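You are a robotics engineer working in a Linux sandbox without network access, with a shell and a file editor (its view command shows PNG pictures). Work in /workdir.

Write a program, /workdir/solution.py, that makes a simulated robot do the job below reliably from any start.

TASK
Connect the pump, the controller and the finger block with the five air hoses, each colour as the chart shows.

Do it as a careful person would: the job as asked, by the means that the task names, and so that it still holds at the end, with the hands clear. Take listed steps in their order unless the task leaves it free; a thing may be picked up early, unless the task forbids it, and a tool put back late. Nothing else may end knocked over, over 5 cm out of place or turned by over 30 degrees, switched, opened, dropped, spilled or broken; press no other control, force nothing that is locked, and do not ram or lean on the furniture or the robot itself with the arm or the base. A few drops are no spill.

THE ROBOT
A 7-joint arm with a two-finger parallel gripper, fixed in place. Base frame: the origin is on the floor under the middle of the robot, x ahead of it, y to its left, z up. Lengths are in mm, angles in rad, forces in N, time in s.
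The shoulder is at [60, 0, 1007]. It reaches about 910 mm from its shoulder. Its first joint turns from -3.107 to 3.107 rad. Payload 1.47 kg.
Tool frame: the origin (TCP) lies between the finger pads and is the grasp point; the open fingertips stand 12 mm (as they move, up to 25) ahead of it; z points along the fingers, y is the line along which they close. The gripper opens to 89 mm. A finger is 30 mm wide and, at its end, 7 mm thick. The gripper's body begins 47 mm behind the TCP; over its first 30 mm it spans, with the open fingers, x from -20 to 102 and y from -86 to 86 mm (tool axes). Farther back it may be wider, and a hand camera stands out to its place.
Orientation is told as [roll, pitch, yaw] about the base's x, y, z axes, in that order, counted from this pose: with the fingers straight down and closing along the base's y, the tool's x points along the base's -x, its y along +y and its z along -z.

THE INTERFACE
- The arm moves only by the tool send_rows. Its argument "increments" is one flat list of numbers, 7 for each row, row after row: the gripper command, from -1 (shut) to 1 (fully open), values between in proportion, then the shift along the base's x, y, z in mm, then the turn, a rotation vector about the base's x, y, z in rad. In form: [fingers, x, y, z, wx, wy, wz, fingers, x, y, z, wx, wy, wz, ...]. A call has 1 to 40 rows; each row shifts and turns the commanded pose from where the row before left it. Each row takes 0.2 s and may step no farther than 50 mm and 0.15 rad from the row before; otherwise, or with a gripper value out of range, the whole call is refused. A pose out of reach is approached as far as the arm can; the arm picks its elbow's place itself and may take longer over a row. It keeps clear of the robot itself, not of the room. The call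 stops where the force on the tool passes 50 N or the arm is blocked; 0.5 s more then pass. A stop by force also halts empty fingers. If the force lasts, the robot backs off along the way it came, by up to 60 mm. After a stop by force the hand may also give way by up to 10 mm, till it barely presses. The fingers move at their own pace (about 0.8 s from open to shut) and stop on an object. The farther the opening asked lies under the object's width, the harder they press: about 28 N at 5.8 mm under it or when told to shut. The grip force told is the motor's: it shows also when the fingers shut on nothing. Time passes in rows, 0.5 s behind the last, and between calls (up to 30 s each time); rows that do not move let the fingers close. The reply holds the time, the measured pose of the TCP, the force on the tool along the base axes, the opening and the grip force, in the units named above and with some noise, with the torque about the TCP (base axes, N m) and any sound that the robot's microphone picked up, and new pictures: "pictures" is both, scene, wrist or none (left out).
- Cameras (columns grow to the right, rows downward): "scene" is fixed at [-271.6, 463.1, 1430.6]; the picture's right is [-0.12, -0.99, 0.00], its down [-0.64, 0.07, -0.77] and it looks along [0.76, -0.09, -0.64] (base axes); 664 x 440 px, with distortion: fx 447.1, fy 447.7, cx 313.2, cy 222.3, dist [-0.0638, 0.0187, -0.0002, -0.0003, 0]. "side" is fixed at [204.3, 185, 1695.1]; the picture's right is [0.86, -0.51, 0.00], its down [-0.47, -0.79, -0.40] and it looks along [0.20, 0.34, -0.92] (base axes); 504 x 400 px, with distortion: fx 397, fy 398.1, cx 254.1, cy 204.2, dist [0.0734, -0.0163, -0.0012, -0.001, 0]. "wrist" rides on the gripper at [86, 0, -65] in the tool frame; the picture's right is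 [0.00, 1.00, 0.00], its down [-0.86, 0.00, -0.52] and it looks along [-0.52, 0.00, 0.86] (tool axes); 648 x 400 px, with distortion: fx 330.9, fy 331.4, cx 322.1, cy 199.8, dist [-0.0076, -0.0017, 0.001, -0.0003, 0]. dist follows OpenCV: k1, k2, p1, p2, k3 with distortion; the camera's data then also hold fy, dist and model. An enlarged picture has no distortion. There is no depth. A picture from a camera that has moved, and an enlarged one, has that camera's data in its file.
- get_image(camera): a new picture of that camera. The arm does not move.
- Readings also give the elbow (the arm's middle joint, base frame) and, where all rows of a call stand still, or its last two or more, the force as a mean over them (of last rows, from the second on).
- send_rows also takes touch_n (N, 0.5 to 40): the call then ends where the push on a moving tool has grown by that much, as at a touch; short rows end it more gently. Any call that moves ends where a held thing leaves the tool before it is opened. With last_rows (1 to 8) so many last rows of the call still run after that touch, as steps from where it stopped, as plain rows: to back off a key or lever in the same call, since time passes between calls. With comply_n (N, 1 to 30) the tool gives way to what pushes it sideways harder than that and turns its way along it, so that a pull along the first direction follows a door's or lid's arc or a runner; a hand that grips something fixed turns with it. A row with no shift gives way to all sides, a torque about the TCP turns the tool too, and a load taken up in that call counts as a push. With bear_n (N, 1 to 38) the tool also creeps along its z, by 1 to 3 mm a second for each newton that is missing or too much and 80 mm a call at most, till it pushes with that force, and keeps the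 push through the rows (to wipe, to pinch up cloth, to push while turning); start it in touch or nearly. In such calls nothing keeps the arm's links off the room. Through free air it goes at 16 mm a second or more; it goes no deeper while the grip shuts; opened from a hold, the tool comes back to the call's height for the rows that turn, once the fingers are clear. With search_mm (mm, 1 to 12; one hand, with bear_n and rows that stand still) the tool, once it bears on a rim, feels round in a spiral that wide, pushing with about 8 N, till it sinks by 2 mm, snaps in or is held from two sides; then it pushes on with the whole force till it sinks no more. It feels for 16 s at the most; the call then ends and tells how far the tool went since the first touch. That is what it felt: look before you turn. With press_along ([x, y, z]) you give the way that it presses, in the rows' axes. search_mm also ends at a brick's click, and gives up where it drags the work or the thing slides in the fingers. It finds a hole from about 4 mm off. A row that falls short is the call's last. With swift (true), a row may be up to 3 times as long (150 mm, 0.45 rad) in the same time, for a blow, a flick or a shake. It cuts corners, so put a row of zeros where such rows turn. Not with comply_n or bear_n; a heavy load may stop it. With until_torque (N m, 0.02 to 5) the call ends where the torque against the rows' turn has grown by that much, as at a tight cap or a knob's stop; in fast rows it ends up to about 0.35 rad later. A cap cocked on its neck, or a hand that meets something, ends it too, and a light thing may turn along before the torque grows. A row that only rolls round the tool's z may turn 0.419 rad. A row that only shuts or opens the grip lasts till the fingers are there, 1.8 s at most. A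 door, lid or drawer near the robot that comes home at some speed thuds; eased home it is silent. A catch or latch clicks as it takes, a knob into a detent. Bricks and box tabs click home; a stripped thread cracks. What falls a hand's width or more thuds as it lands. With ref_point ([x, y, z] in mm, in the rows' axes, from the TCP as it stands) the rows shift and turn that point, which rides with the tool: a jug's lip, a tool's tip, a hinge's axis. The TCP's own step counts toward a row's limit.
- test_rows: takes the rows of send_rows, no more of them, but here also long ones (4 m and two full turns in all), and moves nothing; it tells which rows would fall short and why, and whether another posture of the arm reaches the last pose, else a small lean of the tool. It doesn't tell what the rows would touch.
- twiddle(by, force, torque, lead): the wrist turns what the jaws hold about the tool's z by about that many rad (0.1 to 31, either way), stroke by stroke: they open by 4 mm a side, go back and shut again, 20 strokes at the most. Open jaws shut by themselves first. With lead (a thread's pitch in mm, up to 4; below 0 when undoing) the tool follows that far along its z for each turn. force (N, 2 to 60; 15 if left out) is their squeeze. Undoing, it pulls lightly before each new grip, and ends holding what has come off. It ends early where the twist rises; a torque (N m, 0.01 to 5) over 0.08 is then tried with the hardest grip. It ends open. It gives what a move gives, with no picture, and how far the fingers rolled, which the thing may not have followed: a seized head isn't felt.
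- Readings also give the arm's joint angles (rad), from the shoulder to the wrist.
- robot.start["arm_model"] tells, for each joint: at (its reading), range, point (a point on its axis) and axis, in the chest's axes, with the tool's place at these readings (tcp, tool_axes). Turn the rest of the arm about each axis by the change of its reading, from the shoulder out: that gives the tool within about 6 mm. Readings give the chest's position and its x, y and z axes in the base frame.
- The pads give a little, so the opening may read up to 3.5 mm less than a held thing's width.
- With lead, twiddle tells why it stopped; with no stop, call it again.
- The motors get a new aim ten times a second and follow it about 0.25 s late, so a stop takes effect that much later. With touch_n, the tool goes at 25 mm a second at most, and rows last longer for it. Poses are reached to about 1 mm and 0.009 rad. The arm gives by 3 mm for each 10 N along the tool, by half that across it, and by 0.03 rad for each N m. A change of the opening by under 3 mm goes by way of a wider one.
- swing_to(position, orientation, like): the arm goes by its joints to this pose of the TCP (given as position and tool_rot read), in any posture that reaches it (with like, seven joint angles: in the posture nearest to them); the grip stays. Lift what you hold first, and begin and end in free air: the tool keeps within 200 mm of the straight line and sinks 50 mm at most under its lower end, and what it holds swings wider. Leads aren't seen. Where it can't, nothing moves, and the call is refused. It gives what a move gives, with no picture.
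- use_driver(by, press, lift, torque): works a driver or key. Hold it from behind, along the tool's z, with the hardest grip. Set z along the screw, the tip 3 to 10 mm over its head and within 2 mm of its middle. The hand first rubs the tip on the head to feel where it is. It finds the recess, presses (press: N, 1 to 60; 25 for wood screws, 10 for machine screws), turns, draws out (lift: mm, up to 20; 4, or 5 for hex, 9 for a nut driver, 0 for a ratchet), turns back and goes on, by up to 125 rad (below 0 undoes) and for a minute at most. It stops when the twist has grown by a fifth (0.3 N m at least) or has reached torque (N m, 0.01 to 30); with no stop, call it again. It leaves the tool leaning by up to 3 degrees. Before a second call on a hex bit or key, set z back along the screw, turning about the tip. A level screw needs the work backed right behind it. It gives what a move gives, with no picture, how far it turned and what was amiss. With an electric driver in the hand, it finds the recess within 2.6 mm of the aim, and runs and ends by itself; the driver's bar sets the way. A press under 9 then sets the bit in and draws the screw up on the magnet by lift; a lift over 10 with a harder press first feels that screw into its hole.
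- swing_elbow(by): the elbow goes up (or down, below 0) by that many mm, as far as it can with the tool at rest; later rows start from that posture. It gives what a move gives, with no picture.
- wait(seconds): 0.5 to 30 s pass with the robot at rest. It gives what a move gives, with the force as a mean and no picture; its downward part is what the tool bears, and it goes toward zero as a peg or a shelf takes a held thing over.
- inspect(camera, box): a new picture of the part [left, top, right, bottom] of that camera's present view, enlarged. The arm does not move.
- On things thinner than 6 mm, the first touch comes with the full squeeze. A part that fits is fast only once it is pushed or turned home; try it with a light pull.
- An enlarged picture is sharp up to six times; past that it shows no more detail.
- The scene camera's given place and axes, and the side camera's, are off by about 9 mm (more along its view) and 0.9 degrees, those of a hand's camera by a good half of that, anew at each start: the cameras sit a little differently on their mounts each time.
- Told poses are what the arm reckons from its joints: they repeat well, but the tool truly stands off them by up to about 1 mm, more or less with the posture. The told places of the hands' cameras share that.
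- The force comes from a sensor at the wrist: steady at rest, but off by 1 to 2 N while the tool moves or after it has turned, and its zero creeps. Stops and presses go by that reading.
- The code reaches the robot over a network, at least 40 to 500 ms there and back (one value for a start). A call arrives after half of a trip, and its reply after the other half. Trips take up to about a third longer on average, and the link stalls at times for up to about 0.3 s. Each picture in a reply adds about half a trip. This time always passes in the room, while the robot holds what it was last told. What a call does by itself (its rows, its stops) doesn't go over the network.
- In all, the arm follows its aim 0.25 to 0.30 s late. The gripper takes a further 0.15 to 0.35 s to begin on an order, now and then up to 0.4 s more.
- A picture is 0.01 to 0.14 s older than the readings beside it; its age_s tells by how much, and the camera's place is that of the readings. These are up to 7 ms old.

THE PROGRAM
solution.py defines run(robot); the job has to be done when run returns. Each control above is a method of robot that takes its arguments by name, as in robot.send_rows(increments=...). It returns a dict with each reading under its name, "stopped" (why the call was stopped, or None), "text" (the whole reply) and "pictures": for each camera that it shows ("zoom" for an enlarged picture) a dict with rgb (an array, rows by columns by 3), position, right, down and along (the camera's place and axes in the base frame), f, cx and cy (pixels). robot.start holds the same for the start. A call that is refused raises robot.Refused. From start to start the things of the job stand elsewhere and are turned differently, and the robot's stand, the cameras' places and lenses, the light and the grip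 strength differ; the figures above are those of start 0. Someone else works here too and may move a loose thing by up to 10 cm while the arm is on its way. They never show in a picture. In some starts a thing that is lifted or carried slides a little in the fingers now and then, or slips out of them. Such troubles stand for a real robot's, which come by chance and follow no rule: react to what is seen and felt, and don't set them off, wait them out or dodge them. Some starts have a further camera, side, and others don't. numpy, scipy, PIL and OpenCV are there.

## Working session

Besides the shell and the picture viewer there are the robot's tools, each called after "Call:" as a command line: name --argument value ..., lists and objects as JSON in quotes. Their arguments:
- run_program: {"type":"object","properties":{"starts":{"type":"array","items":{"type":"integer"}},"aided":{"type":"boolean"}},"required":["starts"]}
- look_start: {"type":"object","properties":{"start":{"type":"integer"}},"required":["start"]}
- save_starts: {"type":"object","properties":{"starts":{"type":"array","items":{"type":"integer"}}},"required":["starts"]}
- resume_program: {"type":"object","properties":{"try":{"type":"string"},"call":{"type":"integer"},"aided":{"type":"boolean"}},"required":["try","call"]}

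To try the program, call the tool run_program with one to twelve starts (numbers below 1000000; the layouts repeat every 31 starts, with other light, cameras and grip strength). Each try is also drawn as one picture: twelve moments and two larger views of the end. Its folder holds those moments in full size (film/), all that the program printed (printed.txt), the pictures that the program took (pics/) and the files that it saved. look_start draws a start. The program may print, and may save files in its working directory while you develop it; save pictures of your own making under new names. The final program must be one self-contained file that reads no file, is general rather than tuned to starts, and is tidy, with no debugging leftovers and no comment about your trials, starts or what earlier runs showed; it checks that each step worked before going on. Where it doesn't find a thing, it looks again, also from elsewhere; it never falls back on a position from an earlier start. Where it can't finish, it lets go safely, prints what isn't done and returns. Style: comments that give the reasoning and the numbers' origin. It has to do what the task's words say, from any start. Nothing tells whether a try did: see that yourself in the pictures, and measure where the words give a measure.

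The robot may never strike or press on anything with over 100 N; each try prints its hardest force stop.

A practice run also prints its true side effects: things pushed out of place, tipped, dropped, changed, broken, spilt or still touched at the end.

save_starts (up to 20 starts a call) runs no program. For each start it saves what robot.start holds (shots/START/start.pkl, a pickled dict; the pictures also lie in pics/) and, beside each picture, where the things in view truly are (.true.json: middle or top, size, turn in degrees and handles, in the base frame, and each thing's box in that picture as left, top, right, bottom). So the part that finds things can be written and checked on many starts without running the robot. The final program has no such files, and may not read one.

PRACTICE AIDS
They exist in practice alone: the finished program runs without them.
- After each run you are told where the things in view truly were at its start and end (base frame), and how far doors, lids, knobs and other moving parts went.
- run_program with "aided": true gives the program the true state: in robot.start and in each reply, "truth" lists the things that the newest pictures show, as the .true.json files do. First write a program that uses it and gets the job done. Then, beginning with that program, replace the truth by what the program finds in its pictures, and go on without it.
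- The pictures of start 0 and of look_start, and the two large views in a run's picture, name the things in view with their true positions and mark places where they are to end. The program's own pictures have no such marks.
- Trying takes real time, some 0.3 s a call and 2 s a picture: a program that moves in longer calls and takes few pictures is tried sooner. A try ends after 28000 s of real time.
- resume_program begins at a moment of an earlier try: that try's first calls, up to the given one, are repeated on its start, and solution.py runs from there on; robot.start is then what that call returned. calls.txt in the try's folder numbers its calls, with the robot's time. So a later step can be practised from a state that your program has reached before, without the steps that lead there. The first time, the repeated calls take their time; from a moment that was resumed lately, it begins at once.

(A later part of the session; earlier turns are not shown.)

```bash
cd /workdir; ls; ls dev dev/src; wc -l dev/src/*.py; cat dev/mkfinal.sh; diff -r dev/src dev/src_034 | head -400
```

```text
dev
pics
runs
shots
solution.py
start0
dev:
__pycache__
cap.txt
chk.py
clicked.txt
d.py
final_a.py
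kin.py
lay.py
lg.sh
lg2.sh
lg3.sh
lib.py
lint.py
m.py
mk.sh
mkfinal.sh
mont.py
mos.py
off.py
old_survey.py
rb.py
resume.txt
sc.py
src
src_025
src_031
src_034
src_v1
t1.py
t10.py
t11.py
t12.py
t13.py
t14.py
t15.py
t16.py
t17.py
t18.py
t19.py
t2.py
t20.py
t21.py
t22.py
t23.py
t24.py
t25.py
t26.py
t27.py
t28.py
t29.py
t3.py
t30.py
t31.py
t32.py
t4.py
t40.py
t41.py
t42.py
t43.py
t44.py
t45.py
t46.py
t47.py
t48.py
t49.py
t5.py
t50.py
t6.py
t60.py
t61.py
t62.py
t7.py
t8.py
t9.py
v
vis.py

dev/src:
a_base.py
b_ports.py
c_chart.py
d_plugs.py
e_grasp.py
f_hand.py
g_job.py
y_dev.py
  334 dev/src/a_base.py
  106 dev/src/b_ports.py
   56 dev/src/c_chart.py
  252 dev/src/d_plugs.py
  410 dev/src/e_grasp.py
   87 dev/src/f_hand.py
  475 dev/src/g_job.py
   57 dev/src/y_dev.py
 1777 total
cd /workdir; cat dev/src/[a-g]_*.py | grep -v -E '^\s+(log|keep)\(' > solution.py; python3 dev/lint.py solution.py
diff -r dev/src/e_grasp.py dev/src_034/e_grasp.py
113c113
<     """Heights of what stands in the hand's way, but for some plugs and for a stretch of hose."""
---
>     """Heights of what stands in the hand's way, but for one plug and for a stretch of its hose."""
115c115
<     def __init__(self, scene, but=(), but_hose=None):
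---
>     def __init__(self, scene, but=None, but_hose=None):
122c122
<                 if plug not in but:
---
>                 if plug is not but:
149c149
<     """A pose of the tool in the bench frame, for gripping a thing whose middle is at target.
---
>     """A pose of the tool in the bench frame, for gripping a thing whose middle is at target."""
151,155c151,152
<     With a run-up the fingers come down that far ahead of the pose, at entry, and slide back to it.
<     """
< 
<     def __init__(self, target, frame, lean, along, side, opening, run_up=0):
<         self.target, self.opening, self.run_up, self.cost = target, opening, run_up, 0.0
---
>     def __init__(self, target, frame, lean, along, side, opening):
>         self.target, self.opening, self.cost = target, opening, 0.0
163d159
<         self.entry = self.place + run_up * frame[:, 0]
171,188c167
< def combing_grasp(scene, room, plug, lean, failed):
<     """A grasp on a plug that has another close alongside, or None.
< 
<     No finger fits between the two from above. But one that slides in from ahead pushes the other plug back.
<     """
<     beside = [other for other in scene.loose if crowds(other, plug) and other.axis @ plug.axis > 0.8
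<               and abs((other.middle - plug.middle) @ plug.axes[:, 1]) > 10]
<     if not beside or max(each.middle[2] for each in (plug, *beside)) > BARREL[2] + 4:    # all have to lie on the bench
<         return None
<     # At this opening a finger passes 2.5 mm from the barrel, and meets the nozzle of a plug that touches it.
<     choices = [Grasp(plug.middle, plug_axes(plug.heading), lean, GRIP_AT, 0, 18, run_up) for run_up in range(15, 80, 3)]
<     there = Room(scene, [plug, *beside]).cost(choices[0].place, choices[0].axes, 18) + choices[0].shunned(failed)
<     for grasp in choices:
<         grasp.cost = 0.6 + there + room.cost(grasp.entry, grasp.axes, 18) + 0.004 * grasp.run_up
<     return min(choices, key=lambda grasp: grasp.cost)
< 
< 
< def barrel_grasps(scene, plug, failed=(), lean=LEAN):
---
> def barrel_grasps(scene, plug, failed=()):
190,192c169
<     room = Room(scene, [plug])
<     combing = combing_grasp(scene, room, plug, lean, failed)
<     found = [combing] if combing and combing.cost < np.inf else []
---
>     room, found = Room(scene, plug), []
200c177
<                 grasp = Grasp(plug.middle, plug_axes(plug.heading + twist, pitch, roll), lean, GRIP_AT, side, opening)
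---
>                 grasp = Grasp(plug.middle, plug_axes(plug.heading + twist, pitch, roll), LEAN, GRIP_AT, side, opening)
211c188
<     room, found = Room(scene, (), (plug.colour, path)), []
---
>     room, found = Room(scene, None, (plug.colour, path)), []
346c323
<     room = Room(scene, [plug], (plug.colour, scene.trace_hose(plug)))
---
>     room = Room(scene, plug, (plug.colour, scene.trace_hose(plug)))
384c361
<     room = Room(scene, [plug], (plug.colour, path))
---
>     room = Room(scene, plug, (plug.colour, path))
diff -r dev/src/g_job.py dev/src_034/g_job.py
23,24d22
<         self.leans = [LEAN] * len(COLOURS)    # of each colour: the hand's lean for the next grasp on its plugs
<         self.hose_missed = False    # whether the last grasp on a hose failed
134,139c132,134
<     def grip(self, grasp, width, spare=0.0):
<         """Go down from over a grasp and shut the fingers. True if they hold this width, or up to spare more."""
<         if grasp.run_up:
<             log("comb", grasp.run_up)
<             self.move(np.r_[grasp.entry[:2], HOVER_H], grasp.axes)
<         if not self.move(grasp.entry + 10 * UP, grasp.axes, step=5, touch_n=8):
---
>     def grip(self, grasp, width):
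>         """Go down from over a grasp and shut the fingers. True if they hold a thing of this width."""
>         if not self.move(grasp.place + 10 * UP, grasp.axes, step=5, touch_n=8):
142,145d136
<         if grasp.run_up and not (self.move(grasp.entry + UP, grasp.axes, step=2, touch_n=3)
<                                  and self.move(grasp.place + UP, grasp.axes, step=3, touch_n=6)):
<             log("comb blocked", (self.tool()[0] - grasp.place).round(1), self.arm.force)
<             return False
156c147
<         return -1.6 < self.arm.width - width < 1.0 + spare    # the pads give a little
---
>         return abs(self.arm.width - width + 0.3) < 1.3    # the pads give 0.3 mm
248d238
<         grip_lean = self.leans[self.chart[port]]
265,266d254
<             if match >= 0.45:    # should it have to be gripped anew, its hose will tilt it in the same way
<                 self.leans[self.chart[port]] = np.clip(grip_lean + LEAN - level, MOST_LEAN, LEAST_LEAN)
304d291
<             self.leans[plug.colour] = LEAN
384,386c371
<         # If hoses lie so close that one could not be gripped alone, drawing two together at least stirs them.
<         self.hose_missed = not (still_there and self.grip(grasp, 2 * HOSE_RADIUS, 2 * HOSE_RADIUS * self.hose_missed))
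<         if not self.hose_missed:
---
>         if still_there and self.grip(grasp, 2 * HOSE_RADIUS):
399c384
<         grasps = {plug: barrel_grasps(scene, plug, self.failed, self.leans[plug.colour]) for plug in scene.loose}
---
>         grasps = {plug: barrel_grasps(scene, plug, self.failed) for plug in scene.loose}
432c417
<         for _ in range(160):
---
>         for _ in range(120):
456c441
<             if fruitless > 36:
---
>             if fruitless > 24:
diff -r dev/src/y_dev.py dev/src_034/y_dev.py
43,46c43
<     if robot.start.get('time', 0) > 1 and not open('/workdir/dev/resume.txt').read().strip():
<         def stop(s, again=0): raise _Cap()
<         Job.survey = stop
<     elif robot.start.get('time', 0) > 1:
---
>     if robot.start.get('time', 0) > 1:
```

```bash
cd /workdir; cat runs/037_start179/log.txt | cut -c1-220 | head -220
```

```text
[5 758 15] in ports AIR:13.0 VAC:10.5 1:12.5 2:12.5 3:11.5 A:11.0 B:11.5 C:11.0 
[5 758 15] r136,-92,-40°:0.80 y126,-83,-36°:0.80
[5 758 17] == park yellow 126 -> [ 90. -83.   6.] -0.0
[6 765 22] hover [1.  1.4 0. ] -0.02 score 0.81 0.88
[6 765 22] comb 51
[11 777 34] down: touched True short 1.3 bite 5.5 [-0.3 -0.3  1.3]
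[13 779 37] width 12.9
[23 800 71] in ports AIR:12.0 VAC:10.0 1:12.0 2:12.0 3:12.5 A:12.5 B:12.0 C:12.0 
[23 800 71] r147,-109,-48°:0.10 y107,-63,-28°:0.10
[23 800 72] == yellow 107 -> V
[24 809 77] hover [0.5 1.4 0. ] 0.0 score 0.78 0.87
[26 815 81] down: touched True short 0.9 bite 5.5 [-0.   0.8  0.9]
[28 817 84] width 12.9
[30 821 94] held [1.1  0.01 0.05] [ 0.     0.    -0.007] 0.79 port [-0.17  0.    0.12] 0.79
[33 827 105] aligned [] level -0.22 touch [0.1 5.  0. ] [ 1.1 -4.4  0.6]
[34 829 111] push: depth 11.2 [ 0.8 -1.6 -0.5] ['snap'] True
[35 831 114] pull 3.1 N, back 0.1
[42 842 133] in ports AIR:13.0 VAC:11.0 V:11.0 1:12.5 2:12.5 3:12.0 A:11.5 B:11.0 C:11.0 
[42 842 133] r204,-24,-25°:inf
[42 842 134] == drag red by [-10. -99.   0.] at [186. -60.   2.] cost 3.52
[44 853 145] blocked on the way down [185.3 -61.8  61.3]
[52 869 171] in ports AIR:12.0 VAC:9.5 V:10.5 1:11.5 2:13.0 3:12.0 A:11.5 B:13.0 C:12.0 
[52 869 171] r204,-22,-25°:inf
[52 869 173] == drag red by [-77.  23.   0.] at [175. -80.   2.] cost 3.95
[61 894 204] in ports AIR:12.5 VAC:9.5 V:12.5 1:12.0 2:12.0 3:11.5 A:12.0 B:12.0 C:12.0 
[61 894 204] r204,-23,-26°:inf
[61 894 206] == drag red by [-12. -99.   0.] at [185. -59.   2.] cost 3.80
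[63 904 216] blocked on the way down [183.9 -60.   61.8]
[71 920 240] TEXT out of reach, approached as far as the arm can: row 4 (row 4: the arm is stretched; short by 29.0 mm and 0.0 rad)
[71 920 245] in ports AIR:12.0 VAC:12.0 V:9.5 1:11.0 2:12.5 3:11.5 A:11.5 B:11.5 C:12.0 
[71 920 245] r204,-22,-23°:inf
[71 920 247] == drag red by [-45. -23.   0.] at [ 140. -169.    2.] cost 4.30
[74 935 263] down: touched True short 0.9 bite 1.5 [-0.4  0.1  0.9]
[76 938 269] width 4.3
[87 957 308] in ports AIR:12.5 VAC:10.0 V:13.0 1:12.0 2:13.0 3:11.5 A:12.5 B:13.0 C:12.0 
[87 957 308] r202,-24,-27°:inf
[87 957 309] == drag red by [-63.  50.   0.] at [165. -91.   2.] cost 4.20
[96 983 337] in ports AIR:12.5 VAC:10.0 V:13.0 1:12.0 2:12.5 3:11.5 A:12.0 B:12.0 C:11.5 
[96 983 337] r202,-24,-28°:inf
[96 983 339] == drag red by [-51.  40.   0.] at [163. -97.   2.] cost 4.42
[99 996 358] down: touched True short 0.5 bite 1.5 [-1.9 -1.1  0.5]
[101 999 364] width 4.3
[112 1020 408] in ports AIR:12.0 VAC:12.0 V:13.0 1:13.0 2:13.0 3:12.0 A:12.0 B:13.0 C:11.5 
[112 1020 408] r193,-21,-29°:inf
[112 1020 410] == drag red by [  21. -123.    0.] at [158. -82.   2.] cost 4.13
[115 1033 429] down: touched True short 0.6 bite 1.5 [-2.3 -1.   0.6]
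[117 1036 437] width 3.9
[128 1054 470] in ports AIR:12.5 VAC:10.0 V:10.0 1:12.5 2:12.5 3:12.0 A:11.5 B:13.0 C:12.5 
[128 1054 470] r194,-25,-29°:inf
[128 1054 471] == drag red by [ 94. -35.   0.] at [155. -90.   2.] cost 4.20
[131 1067 485] down: touched True short 0.5 bite 1.5 [-3.2 -1.1  0.5]
[133 1069 491] width 3.9
[144 1091 536] in ports AIR:12.5 VAC:9.0 V:10.0 1:11.5 2:12.0 3:11.5 A:11.5 B:11.5 C:12.0 
[144 1091 536] r216,-33,-33°:1.30
[144 1091 538] == drag red by [-25. -97.   0.] at [176. -91.   2.] cost 2.08
[147 1107 553] down: touched True short 5.2 bite 1.5 [-0.5 -0.8  5.2]
[155 1121 572] in ports AIR:12.5 VAC:11.5 V:9.0 1:12.5 2:12.0 3:11.5 A:11.5 B:12.5 C:11.5 
[155 1121 572] r215,-34,-32°:inf
[155 1121 574] == drag red by [-22. -98.   0.] at [193. -68.   2.] cost 2.23
[158 1134 587] down: touched True short 0.4 bite 1.5 [ 0.5 -1.7  0.4]
[160 1137 593] width 4.3
[171 1160 629] in ports AIR:12.5 VAC:10.0 V:8.5 1:11.5 2:12.5 3:11.5 A:12.5 B:13.0 C:12.0 
[171 1160 629] r246,-111,-52°:0.10
[171 1160 629] == red 246 -> P
[172 1166 633] hover [0.8 0.6 0. ] 0.0 score 0.61 0.64
[174 1172 636] down: touched True short 0.6 bite 5.5 [-1.4 -0.4  0.6]
[176 1174 639] width 12.9
[178 1178 650] held [ 1.37 -0.07 -0.87] [-0.    -0.008  0.01 ] 0.79 port [-0.09  0.   -0.46] 0.86
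[182 1185 661] aligned [] level -0.21 touch [0.  4.1 0.2] [ 0.1 -3.7  1. ]
[183 1188 667] push: depth 11.4 [ 0.8 -1.2  0.1] ['snap'] True
[184 1190 669] pull 2.9 N, back 0.1
[191 1201 682] in ports AIR:11.5 VAC:9.5 P:13.0 V:9.5 1:11.5 2:12.5 3:11.5 A:11.5 B:11.5 C:11.5 
[193 1203 685] gap C [-0.1 -0.1 -0.1] [0.37 0.05 0.  ]
[195 1204 687] gap B [-0.1  0.2  0.1] [ 0.02 -0.17  0.  ]
[197 1206 690] gap A [0. 0. 0.] [ 0.11 -0.17  0.  ]
[199 1208 693] gap 3 [ 0.6 -0.  -0. ] [ 0.03 -0.03  0.  ]
[201 1209 695] gap 2 [-0.1  0.3  0.2] [-0.39 -0.35  0.  ]
[203 1210 697] gap 1 [0.5 0.1 0.1] [-0.85 -0.83  0.  ]
[205 1212 699] gap V [-0.5 -0.2 -0.1] [0.18 2.63 0.  ]
[207 1214 702] gap P [-0.1  0.2  0.1] [-0.47 -0.47  0.  ]
[209 1216 704] gap VAC [0.1 0.5 0.3] [ 0.35 -0.4   0.  ]
[211 1217 707] gap AIR [0.1 0.2 0.1] [ 0.   -0.37  0.  ]
[211 1217 707] == press V 2.6268309911771626
[217 1227 718] in ports AIR:12.0 VAC:9.5 P:12.0 V:8.0 1:12.5 2:12.5 3:12.0 A:12.0 B:13.0 C:12.0 
[217 1227 718] == replug V 8.0
[220 1236 725] down: touched False short -0.5 bite 7.0 [-1.2  0.4 -0.5]
[221 1238 727] width 12.9
[222 1240 731] HEARD pop
[224 1242 735] held [-0.33 -0.04 -0.49] [-0.     0.002  0.   ] 0.82 port [-0.25 -0.   -0.56] 0.85
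[228 1249 745] aligned [] level -0.22 touch [-0.   3.9 -0. ] [-0.4  2.5 -0.1]
[229 1252 749] push: depth 10.7 [ 0.3 -0.6  0.1] ['snap'] True
[230 1254 751] pull 3.3 N, back -0.0
[237 1264 763] in ports AIR:11.5 VAC:9.0 P:12.5 V:11.0 1:11.5 2:12.5 3:12.0 A:11.5 B:12.0 C:11.5 
[239 1267 766] gap C [-0.3  0.2  0.1] [0.38 0.05 0.  ]
[241 1268 768] gap B [-0.   0.1  0. ] [ 0.02 -0.17  0.  ]
[243 1270 770] gap A [0.1 0.4 0.2] [ 0.09 -0.17  0.  ]
[245 1272 773] gap 3 [-0.2  0.2  0.1] [-0.02 -0.05  0.  ]
[247 1273 776] gap 2 [ 0. -0. -0.] [-0.38 -0.37  0.  ]
[249 1274 778] gap 1 [0.  0.2 0.1] [-0.83 -0.79  0.  ]
[251 1276 780] gap V [-0.2 -0.  -0. ] [-0.09 -0.32  0.  ]
[253 1277 783] gap P [-0.2 -0.  -0. ] [-0.33 -0.42  0.  ]
[255 1279 785] gap VAC [0.3 0.2 0.1] [ 0.36 -0.44  0.  ]
[257 1280 787] gap AIR [0.7 0.5 0.3] [-0.  -0.4  0. ]
[259 1282 788] end
```

```bash
cd /workdir; cat dev/src/a_base.py dev/src/b_ports.py dev/src/c_chart.py
```

```text
"""Connect the pump, the controller and the finger block with five air hoses, as the chart shows.

All is found with the hand camera. The row of ports gives the bench's frame, and shows how the camera's
mount and the joints err; the chart gives each port's colour. Then the program looks along the bench, does
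one step, and looks again. A step puts a plug in, or moves one that the fingers cannot reach or that would
be covered. A plug counts as connected once it has clicked, has stood a light pull and shows in its port.

Lengths are in mm, angles in rad, forces in N. A cost of 1 stands for about one more step's trouble.
"""

import collections
import functools
import itertools

import cv2
import numpy as np
from scipy.ndimage import gaussian_filter
from scipy.optimize import least_squares
from scipy.signal import find_peaks
from scipy.spatial.transform import Rotation

UP = np.array([0.0, 0.0, 1.0])

# The three boxes are screwed down side by side, with their ports in one row. Their sizes, and the
# ports' distances along the row from the pump's AIR port, are triangulated from pictures.
PORT_NAMES = ["AIR", "VAC", "P", "V", "1", "2", "3", "A", "B", "C"]
PORT_U = np.array([0.0, 44, 139, 181, 231, 273, 315, 405, 447, 489])
PORT_H = 45.0          # height of the ports over the bench
PORTS = np.c_[PORT_U, np.zeros(10), np.full(10, PORT_H)]    # their mouths in the bench frame
BOX_H = 90.0           # height of the boxes
BENCH_END = 550.0      # the bench ends just past the finger block
FULL_OPEN = 88.8       # the gripper's widest opening


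class GiveUp(Exception):
    """The job cannot go on."""


# ---------------------------------------------------------------- geometry

def unit(v):
    return v / np.linalg.norm(v, axis=-1, keepdims=True)


def heading_vector(heading, rise=0.0):
    return np.array([np.cos(heading) * np.cos(rise), np.sin(heading) * np.cos(rise), np.sin(rise)])


def wrap(angle):
    return (angle + np.pi) % (2 * np.pi) - np.pi


def about_z(angle):
    return Rotation.from_euler("z", angle).as_matrix()


def tool_axes(roll, pitch, yaw):
    """The tool's axes as columns, for angles as the robot tells them."""
    return Rotation.from_euler("xyz", [roll, pitch, yaw]).as_matrix() @ np.diag([-1.0, 1, -1])


def turn_between(start, end):
    """The rotation vector that takes one set of axes into another."""
    return Rotation.from_matrix(end @ start.T).as_rotvec()


class View:
    """A picture with its camera's place and axes (columns: right, down, along)."""

    def __init__(self, picture):
        self.rgb = np.asarray(picture["rgb"])
        self.place = np.array(picture["position"], float)
        told = np.array([picture[k] for k in ("right", "down", "along")], float).T
        self.axes = Rotation.from_matrix(told).as_matrix()
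        self.focal = np.array([picture["f"], picture.get("fy", picture["f"])], float)
        self.centre = np.array([picture["cx"], picture["cy"]], float)
        self.dist = np.array(picture.get("dist", np.zeros(5)), float)

    def changed(self, place, axes):
        view = View.__new__(View)
        view.__dict__.update(self.__dict__, place=place, axes=axes)
        return view

    def seen_from(self, origin, axes):
        """The same view, told in another frame."""
        return self.changed(axes.T @ (self.place - origin), axes.T @ self.axes)

    def project(self, points):
        local = (np.asarray(points) - self.place) @ self.axes
        depth = np.maximum(local[..., 2], 1.0)
        x, y = np.clip(local[..., 0] / depth, -2, 2), np.clip(local[..., 1] / depth, -2, 2)
        k1, k2, p1, p2, k3 = self.dist
        r2 = x * x + y * y
        radial = 1 + r2 * (k1 + r2 * (k2 + r2 * k3))
        bent = np.stack([x * radial + 2 * p1 * x * y + p2 * (r2 + 2 * x * x),
                         y * radial + 2 * p2 * x * y + p1 * (r2 + 2 * y * y)], -1)
        return bent * self.focal + self.centre

    def shows(self, points):
        pixels = self.project(points)
        return ((pixels >= 0) & (pixels <= np.array(self.rgb.shape[1::-1]) - 1)).all(-1)

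    def rays(self, pixels):
        matrix = np.array([[self.focal[0], 0, self.centre[0]], [0, self.focal[1], self.centre[1]], [0, 0, 1]])
        flat = cv2.undistortPoints(np.array(pixels, float).reshape(-1, 1, 2), matrix, self.dist)[:, 0]
        return unit(np.c_[flat, np.ones(len(flat))] @ self.axes.T)

    def on_level(self, pixels, height):
        """Where the pixels' rays meet a level plane."""
        rays = self.rays(pixels)
        return self.place + rays * (height - self.place[2]) / np.minimum(rays[:, 2:], -1e-3)

    def sample(self, image, points, outside=0.0):
        """Values of an image of this view's size where the points show."""
        pixels = self.project(points).astype(np.float32)
        shape = pixels.shape[:-1]
        flat = pixels.reshape(-1, 2)
        width = 1024    # remap takes fewer than 32768 rows and columns
        padded = np.resize(flat, (-(-len(flat) // width) * width, 2)).reshape(-1, width, 2)
        values = cv2.remap(image, padded, None, cv2.INTER_LINEAR,
                           borderMode=cv2.BORDER_CONSTANT, borderValue=[outside] * 4)
        return values.reshape(-1, *image.shape[2:])[:len(flat)].reshape(*shape, *image.shape[2:])


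# ---------------------------------------------------------------- the arm

class Kinematics:
    """The arm's joints, to choose postures that keep clear of the joint limits.

    With the camera on the robot's side of the hand, the last joint works near one of its ends
    (+-175 degrees), and it cannot change ends with a hose in the hand. Swinging the elbow aside,
    as the robot does by itself at a limit, wins up to 45 degrees.
    """

    def __init__(self, start):
        model = start["arm_model"]
        chest, chest_axes = np.array(start["chest position"]), np.array(start["chest axes"]).T
        self.at, self.range = np.array(model["at"]), np.array(model["range"])
        self.points = chest + np.array(model["point"]) @ chest_axes.T
        self.shoulder = self.points[0]
        self.axes = unit(np.array(model["axis"]) @ chest_axes.T)
        self.tcp = chest + chest_axes @ model["tcp"]
        self.tool = Rotation.from_matrix(chest_axes @ np.array(model["tool_axes"]).T).as_matrix()

    def forward(self, joints):
        """The tool's place and axes, the Jacobian (decimetres and radians), and the elbow's place."""
        turn, shift, points, axes = np.eye(3), np.zeros(3), [], []
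        steps = Rotation.from_rotvec(self.axes * (joints - self.at)[:, None]).as_matrix()
        for point, axis, step in zip(self.points, self.axes, steps):
            points.append(turn @ point + shift)
            axes.append(turn @ axis)
            shift, turn = shift + turn @ (point - step @ point), turn @ step
        tcp = turn @ self.tcp + shift
        return tcp, turn @ self.tool, np.c_[np.cross(axes, tcp - np.array(points)) / 100, axes].T, points[3]

    def solve(self, place, axes, joints):
        """The joint angles next to these that reach a pose, or None."""
        for _ in range(30):
            tcp, tool, jacobian, _ = self.forward(joints)
            error = np.r_[(place - tcp) / 100, turn_between(tool, axes)]
            if np.linalg.norm(error) < 2e-3:
                return joints
            step = jacobian.T @ np.linalg.solve(jacobian @ jacobian.T + 1e-3 * np.eye(6), error)
            joints = joints + step / max(1, np.abs(step).max() / 0.4)
        return None

    def azimuth(self, place):
        return np.arctan2(*(place - self.shoulder)[1::-1])

    def posture(self, pose, end):
        """How far at least the elbow swings aside for a pose with the last joint near one end, and the joint angles."""
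        azimuth = self.azimuth(pose[0])
        joints = np.array([azimuth, 0.5, 0, 1.9, 0, 0.7, end * np.pi])
        for _ in range(30):
            joints = self.solve(*pose, joints)
            if joints is None:
                break
            _, _, jacobian, elbow = self.forward(joints)
            aside = abs((elbow - self.shoulder) @ heading_vector(azimuth + np.pi / 2))
            # More than 60 degrees wins next to nothing, and farther back the elbow meets the robot's stand.
            if aside > 255 or elbow[0] < self.shoulder[0] - 140:
                break
            if np.minimum(joints - self.range[:, 0], self.range[:, 1] - joints).min() > 0.05:
                return aside, joints
            swing = np.linalg.svd(jacobian)[2][-1]    # the motion that leaves the tool where it is
            joints = joints - 0.15 * end * np.sign(swing[6]) * swing
        return np.inf, None

    def best_end(self, poses, now):
        """The end from which all the poses are reached most easily, the present one if it does well enough, or None."""
        strain = {end: max(self.posture(pose, end)[0] for pose in poses) + 150 * (end * now[6] < 0) for end in (-1, 1)}
        end = min(strain, key=strain.get)
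        return end if strain[end] < np.inf else None


class Shot:
    """A picture of the hand camera, with its place as told and with how that depends on the robot's errors.

    The errors are a shift and a turn of the camera on its mount, and an offset of each joint's reading.
    """

    def __init__(self, picture, tcp, jacobian):
        self.told = view = View(picture)
        lever = np.cross(jacobian[3:].T, view.place - tcp).T
        self.shifts = np.c_[view.axes, np.zeros((3, 3)), 100 * jacobian[:3] + lever]
        self.turns = np.c_[np.zeros((3, 3)), view.axes, jacobian[3:]]

    def view(self, errors):
        return self.told.changed(self.told.place + self.shifts @ errors,
                                 Rotation.from_rotvec(self.turns @ errors).as_matrix() @ self.told.axes)


class Arm:
    """Moves to absolute poses in the base frame and keeps the last readings, corrected for the known errors."""

    def __init__(self, robot):
        self.robot = robot
        self.kinematics = Kinematics(robot.start)
        self.opening = FULL_OPEN
        self.heard = ""
        self.free_height = -np.inf    # over this the hand may spin round
        self.errors = np.zeros(13)    # see Shot
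        self.aim, self.aim_axes = np.array(robot.start["position"], float), tool_axes(*robot.start["tool_rot"])
        self.shift_error, self.turn_error = np.zeros(3), np.eye(3)
        self.read(robot.start)
        self.camera = self.shot().told.seen_from(self.place, self.axes)    # in the tool frame

    def read(self, reply):
        self.reply = reply
        self.joints = np.array(reply["joint angles"], float)
        self.jacobian = self.kinematics.forward(self.joints)[2]
        self.force = np.array(reply.get("mean force", reply["force"]), float)
        self.width = reply["width"]
        self.heard += " " + str(reply.get("heard", ""))
        self.correct(self.errors)

    def correct(self, errors):
        """Work out where the tool, and the robot's aim for it, truly are."""
        off = self.jacobian @ errors[6:]
        shift, turn = 100 * off[:3], Rotation.from_rotvec(off[3:]).as_matrix()
        self.place, self.axes = self.reply["position"] + shift, turn @ tool_axes(*self.reply["tool_rot"])
        self.aim, self.aim_axes = self.aim + shift - self.shift_error, turn @ self.turn_error.T @ self.aim_axes
        self.errors, self.shift_error, self.turn_error = errors, shift, turn

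    def move(self, place=None, axes=None, opening=None, step=45.0, rest=0, via=(), picture=False, **options):
        """Go in straight lines through the poses in via to a pose. True if the arm got there.

        A row may step 50 mm and 0.15 rad, and a call takes 40 rows. rest adds rows that stand still.
        """
        if opening is not None:
            self.opening = opening
        grip = float(np.clip(2 * self.opening / FULL_OPEN - 1, -1, 1))
        goal = (self.aim if place is None else np.array(place, float), self.aim_axes if axes is None else axes)
        rows, start = [], self.aim
        for place, axes in (*via, goal):
            change = np.r_[place - self.aim, turn_between(self.aim_axes, axes)]
            count = int(max(np.linalg.norm(change[:3]) / step, np.linalg.norm(change[3:]) / 0.14)) + 1
            rows += [[grip, *(change / count).tolist()]] * count
            self.aim, self.aim_axes = place, axes
        rows += [[grip] + [0.0] * 6] * rest
        for first in range(0, len(rows), 40):
            shown = "wrist" if picture and first + 40 >= len(rows) else "none"
            self.read(self.robot.send_rows(increments=sum(rows[first:first + 40], []), pictures=shown, **options))
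            if self.reply["stopped"]:
                break
        if self.reply["stopped"] and "touch_n" in options and not via:
            # After a touch the robot's aim stays on the line, as far along as the tool got.
            line = unit(self.aim - start)
            self.aim = start + line * (line @ (self.place - start))
        # Poses are reached to 1 mm and 0.01 rad, and the arm gives 3 mm for each 10 N.
        strayed = (np.linalg.norm(self.place - self.aim) > (10 if "touch_n" in options else 4)
                   or np.linalg.norm(turn_between(self.axes, self.aim_axes)) > 0.06)
        if strayed or (self.reply["stopped"] and "touch_n" not in options):
            self.aim, self.aim_axes = self.place, self.axes
        return not (self.reply["stopped"] or strayed)

    def swing(self, pose, end):
        """Go by the joints to over a pose. The hand spins and sways on the way, so both ends are high up."""
        place = np.r_[pose[0][:2], max(pose[0][2], self.free_height)]
        turned = [about_z(end * turn) @ pose[1] for turn in (0, 0.25, 0.5, 0.75)]
        postures = [(*self.kinematics.posture((place, axes), end), axes) for axes in turned]
        _, joints, axes = next((posture for posture in postures if posture[0] < 150), postures[-1])
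        for turn in (0, 0.5 * np.sign(self.joints[6])):    # a wrist at its end can keep the arm from rising
            if self.aim[2] < self.free_height - 5:
                self.move(np.r_[self.aim[:2], self.free_height], about_z(turn) @ self.aim_axes)
        if joints is None or self.place[2] < self.free_height - 20:
            return False
        angles = Rotation.from_matrix(axes @ np.diag([-1.0, 1, -1])).as_euler("xyz")
        try:
            self.read(self.robot.swing_to(position=place.tolist(), orientation=angles.tolist(), like=joints.tolist()))
        except self.robot.Refused:
            return False
        self.aim, self.aim_axes = ((self.place, self.axes) if self.reply["stopped"]
                                   else (place + self.shift_error, self.turn_error @ axes))
        return not self.reply["stopped"]

    def prepare(self, poses):
        """Take a posture that reaches all these poses, by a swing to the first if need be. False if there is none."""
        end = self.kinematics.best_end(poses, self.joints)
        if end is None:
            return False
        # Close to the robot the first and third joints can wind up against each other.
        wound = abs(self.joints[0] - self.kinematics.azimuth(self.place)) > 1.6
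        return (end * self.joints[6] > 0 and not wound) or self.swing(poses[0], end)

    def travel(self, pose, **options):
        """Go through free air to a pose, or as near as the arm gets."""
        self.prepare([pose])
        if not self.move(*pose, **options) and not self.reply["stopped"]:    # the straight way may be a dead end
            end = self.kinematics.best_end([pose], self.joints)
            if end and self.swing(pose, end):
                self.move(*pose, **options)

    def shot(self):
        """The hand camera's picture of the last reply, or a new one."""
        pictures = self.reply.get("pictures") or {}
        if "wrist" not in pictures:
            pictures = self.robot.get_image(camera="wrist")["pictures"]
        return Shot(pictures["wrist"], self.place, self.jacobian)

    def zoom(self, point, times):
        """An enlarged view of the hand camera around a point in the base frame."""
        size = np.array(self.camera.rgb.shape[1::-1])
        half = size / times / 2
        pixel = self.camera.project(self.axes.T @ (point - self.place) - self.camera.axes @ self.errors[:3])
        middle = np.clip(pixel, half, size - half)
        box = [int(round(x)) for x in (*(middle - half), *(middle + half))]
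        picture = self.robot.inspect(camera="wrist", box=box)["pictures"]["zoom"]
        return Shot(picture, self.place, self.jacobian).view(self.errors)

    def camera_pose(self, eye, yaw, pitch, roll=0.0):
        """The tool's pose that puts the hand camera at eye."""
        axes = tool_axes(roll, pitch, yaw)
        return eye - axes @ self.camera.place, axes


# ---------------------------------------------------------------- the ports

def find_rings(view):
    """Pixel centres of the ports: light elliptic rings, 18 mm across, round a dark 7.5 mm hole."""
    grey = cv2.GaussianBlur(view.rgb.min(2).astype(np.float32), (0, 0), 0.6)
    found = []
    for level in np.geomspace(18, 200, 14):    # the rings' brightness is unknown
        contours, tree = cv2.findContours((grey > level).astype(np.uint8), cv2.RETR_CCOMP, cv2.CHAIN_APPROX_NONE)
        for outer, (_, _, child, parent) in zip(contours, tree[0] if contours else []):
            if parent >= 0 or child < 0 or tree[0][child][0] >= 0 or len(outer) < 14 or len(contours[child]) < 6:
                continue
            middle, size, _ = cv2.fitEllipse(outer)
            area = cv2.contourArea(outer)
            elliptic = abs(area - np.pi * size[0] * size[1] / 4) < 0.04 * area
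            off_centre = np.hypot(*np.subtract(middle, cv2.fitEllipse(contours[child])[0]))
            # The hole takes 17 % of the area, a little more when blurred; the letter O's takes over 30 %.
            if elliptic and off_centre < 0.08 * min(size) and 0.1 < cv2.contourArea(contours[child]) / area < 0.29:
                found.append(middle)
    rings, found = [], np.array(found).reshape(-1, 2)
    while len(found):
        same = np.hypot(*(found - found[0]).T) < 3
        rings.append(found[same].mean(0))
        found = found[~same]
    return np.array(rings).reshape(-1, 2)


class Bench:
    """A frame on the bench under the AIR port: u along the row of ports, f into the boxes, h up."""

    def __init__(self, origin, heading):
        self.origin, self.heading = np.array(origin, float), float(heading)
        self.axes = about_z(heading - np.pi / 2)

    def to_base(self, points):
        return self.origin + np.asarray(points, float) @ self.axes.T

    def from_base(self, points):
        return (np.asarray(points, float) - self.origin) @ self.axes

    def ports(self):
        return self.to_base(PORTS)


def find_row(view):
    """The bench frame from one picture, or None.

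    Two rings at one height and a known distance apart fix the row. The
    uneven spacing of the ports then tells the right pairing from wrong ones.
    """
    rings = find_rings(view)
    if len(rings) < 6:
        return None
    drops = view.on_level(rings, view.place[2] - 1) - view.place
    best, best_score = None, 5.5    # a row that is shifted by one port still fits five
    for (a, b), (i, j) in itertools.product(itertools.permutations(range(len(rings)), 2),
                                            itertools.combinations(range(10), 2)):
        span = drops[b] - drops[a]
        if j - i < 3 or np.cross(span, drops[a])[2] <= 0:    # seen from the front, u runs to the right
            continue
        depth = (PORT_U[j] - PORT_U[i]) / np.linalg.norm(span)
        if not 100 < depth < 600:
            continue
        bench = Bench(view.place + depth * drops[a] - PORT_U[i] * unit(span) - PORT_H * UP,
                      np.arctan2(span[1], span[0]) + np.pi / 2)
        gaps = np.linalg.norm(view.project(bench.ports())[:, None] - rings, axis=2).min(1)
        score = np.maximum(1 - (gaps / 3) ** 2, 0).sum()
        if score > best_score:
            best, best_score = bench, score
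    return best


class Calibration:
    """Fits the bench frame and the robot's errors to all the rings seen so far."""

    # What is told of them: about 5 mm and half a degree for the mount, 1 mm at the tool for the joints.
    EXPECTED = np.repeat([4.0, 0.008, 0.003], [3, 3, 7])

    def __init__(self, bench):
        self.bench, self.errors, self.miss = bench, np.zeros(13), np.inf
        self.seen = []

    def add(self, shot, pixels):
        """Note the rings that a picture shows within so many pixels of a port. Gives their number."""
        view, before = shot.told, len(self.seen)
        expected = shot.view(self.errors).project(self.bench.ports())
        for ring in find_rings(view):
            gaps = np.linalg.norm(expected - ring, axis=1)
            if gaps.min() < pixels:
                self.seen.append((gaps.argmin(), view.rays(ring)[0], view.place, shot.shifts, shot.turns))
        return len(self.seen) - before

    def fit(self):
        ports, rays, places, shifts, turns = (np.array(column) for column in zip(*self.seen))

        def misses(x):
            """In thousandths of a radian; a pixel is three."""
            towards = unit(Bench(x[:3], x[3]).ports()[ports] - places - shifts @ x[4:])
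            return 1000 * (towards - Rotation.from_rotvec(turns @ x[4:]).apply(rays))

        x = least_squares(lambda x: np.r_[misses(x).ravel() / 1.5, x[4:] / self.EXPECTED],
                          np.r_[self.bench.origin, self.bench.heading, self.errors], loss="soft_l1",
                          x_scale=np.r_[4, 4, 4, 0.008, self.EXPECTED]).x
        self.bench, self.errors = Bench(x[:3], x[3]), x[4:]
        self.miss = np.median(np.linalg.norm(misses(x), axis=1))


# ---------------------------------------------------------------- colours and the chart

COLOURS = ["red", "yellow", "green", "blue", "white"]
YELLOW, WHITE = 1, 4
HUES = np.array([2, 45, 138, 220], np.float32)    # degrees, once the camera's cast is taken out
CHART_SLOTS = np.array([0, 1, 3, 4, 5, 6, 7, 9, 10, 11])    # the chart leaves a gap between two boxes


def colour_maps(balanced):
    """How red, yellow (or brass), green and blue each pixel is, from 0 to 1. Mid grey must be (1, 1, 1)."""
    hue, saturation, value = cv2.split(cv2.cvtColor(balanced, cv2.COLOR_RGB2HSV))
    strength = np.clip((saturation - 0.12) / 0.3, 0, 1) * np.clip((value - 0.1) / 0.1, 0, 1)
    off = np.abs((hue[..., None] - HUES + 180) % 360 - 180)
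    return strength[..., None] * np.clip((22 - off) / 10, 0, 1)


def read_chart(view):
    """The colour that the chart gives to each port, from left to right, or None.

    A cut across the chart just under its row of ports meets each of the four
    coloured lines twice. The uneven spacing tells which two places are left,
    and there the white line's dark outline has to show. Many cuts vote.
    """
    picture = view.rgb[::-1, ::-1].astype(np.float32)    # the hand camera sees the room upside down
    picture /= np.median(picture.reshape(-1, 3), 0).astype(np.float32)
    height, width = picture.shape[:2]
    votes = collections.Counter()
    for slant in range(-8, 9, 4):
        turn = cv2.getRotationMatrix2D((width / 2, height / 2), slant, 1)
        turned = cv2.blur(cv2.warpAffine(picture, turn, (width, height)), (1, 3))
        brightness = turned.mean(2)
        paper = cv2.morphologyEx(brightness, cv2.MORPH_CLOSE, np.ones((1, 15)))
        ink = colour_maps(turned)
        ink = cv2.morphologyEx(ink, cv2.MORPH_TOPHAT, np.ones((1, 13))) * (paper > 0.9)[..., None]
        for row in range(0, height, 2):
            cuts = sorted((x, colour) for colour in range(4)
                          for x in find_peaks(ink[row, :, colour], height=0.6, distance=10)[0])
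            if sorted(colour for _, colour in cuts) != [0, 0, 1, 1, 2, 2, 3, 3]:
                continue
            for left_over in itertools.combinations(range(10), 2):
                taken = np.delete(np.arange(10), left_over)
                places = np.polyval(np.polyfit(CHART_SLOTS[taken], [x for x, _ in cuts], 2), CHART_SLOTS)
                if np.abs(places[taken] - [x for x, _ in cuts]).max() > 2.5:
                    continue
                lightness = brightness[row] / (paper[row] + 1e-3)
                outlines = [np.interp(places[i] + np.arange(-4, 5), np.arange(width), lightness) for i in left_over]
                if all(outline.min() < 0.9 for outline in outlines):
                    colours = np.full(10, WHITE)
                    colours[taken] = [colour for _, colour in cuts]
                    votes[tuple(colours.tolist())] += 1
    for colours, count in votes.most_common(1):
        if count >= 4 and count > 0.8 * sum(votes.values()):
            return list(colours)
    return None
```

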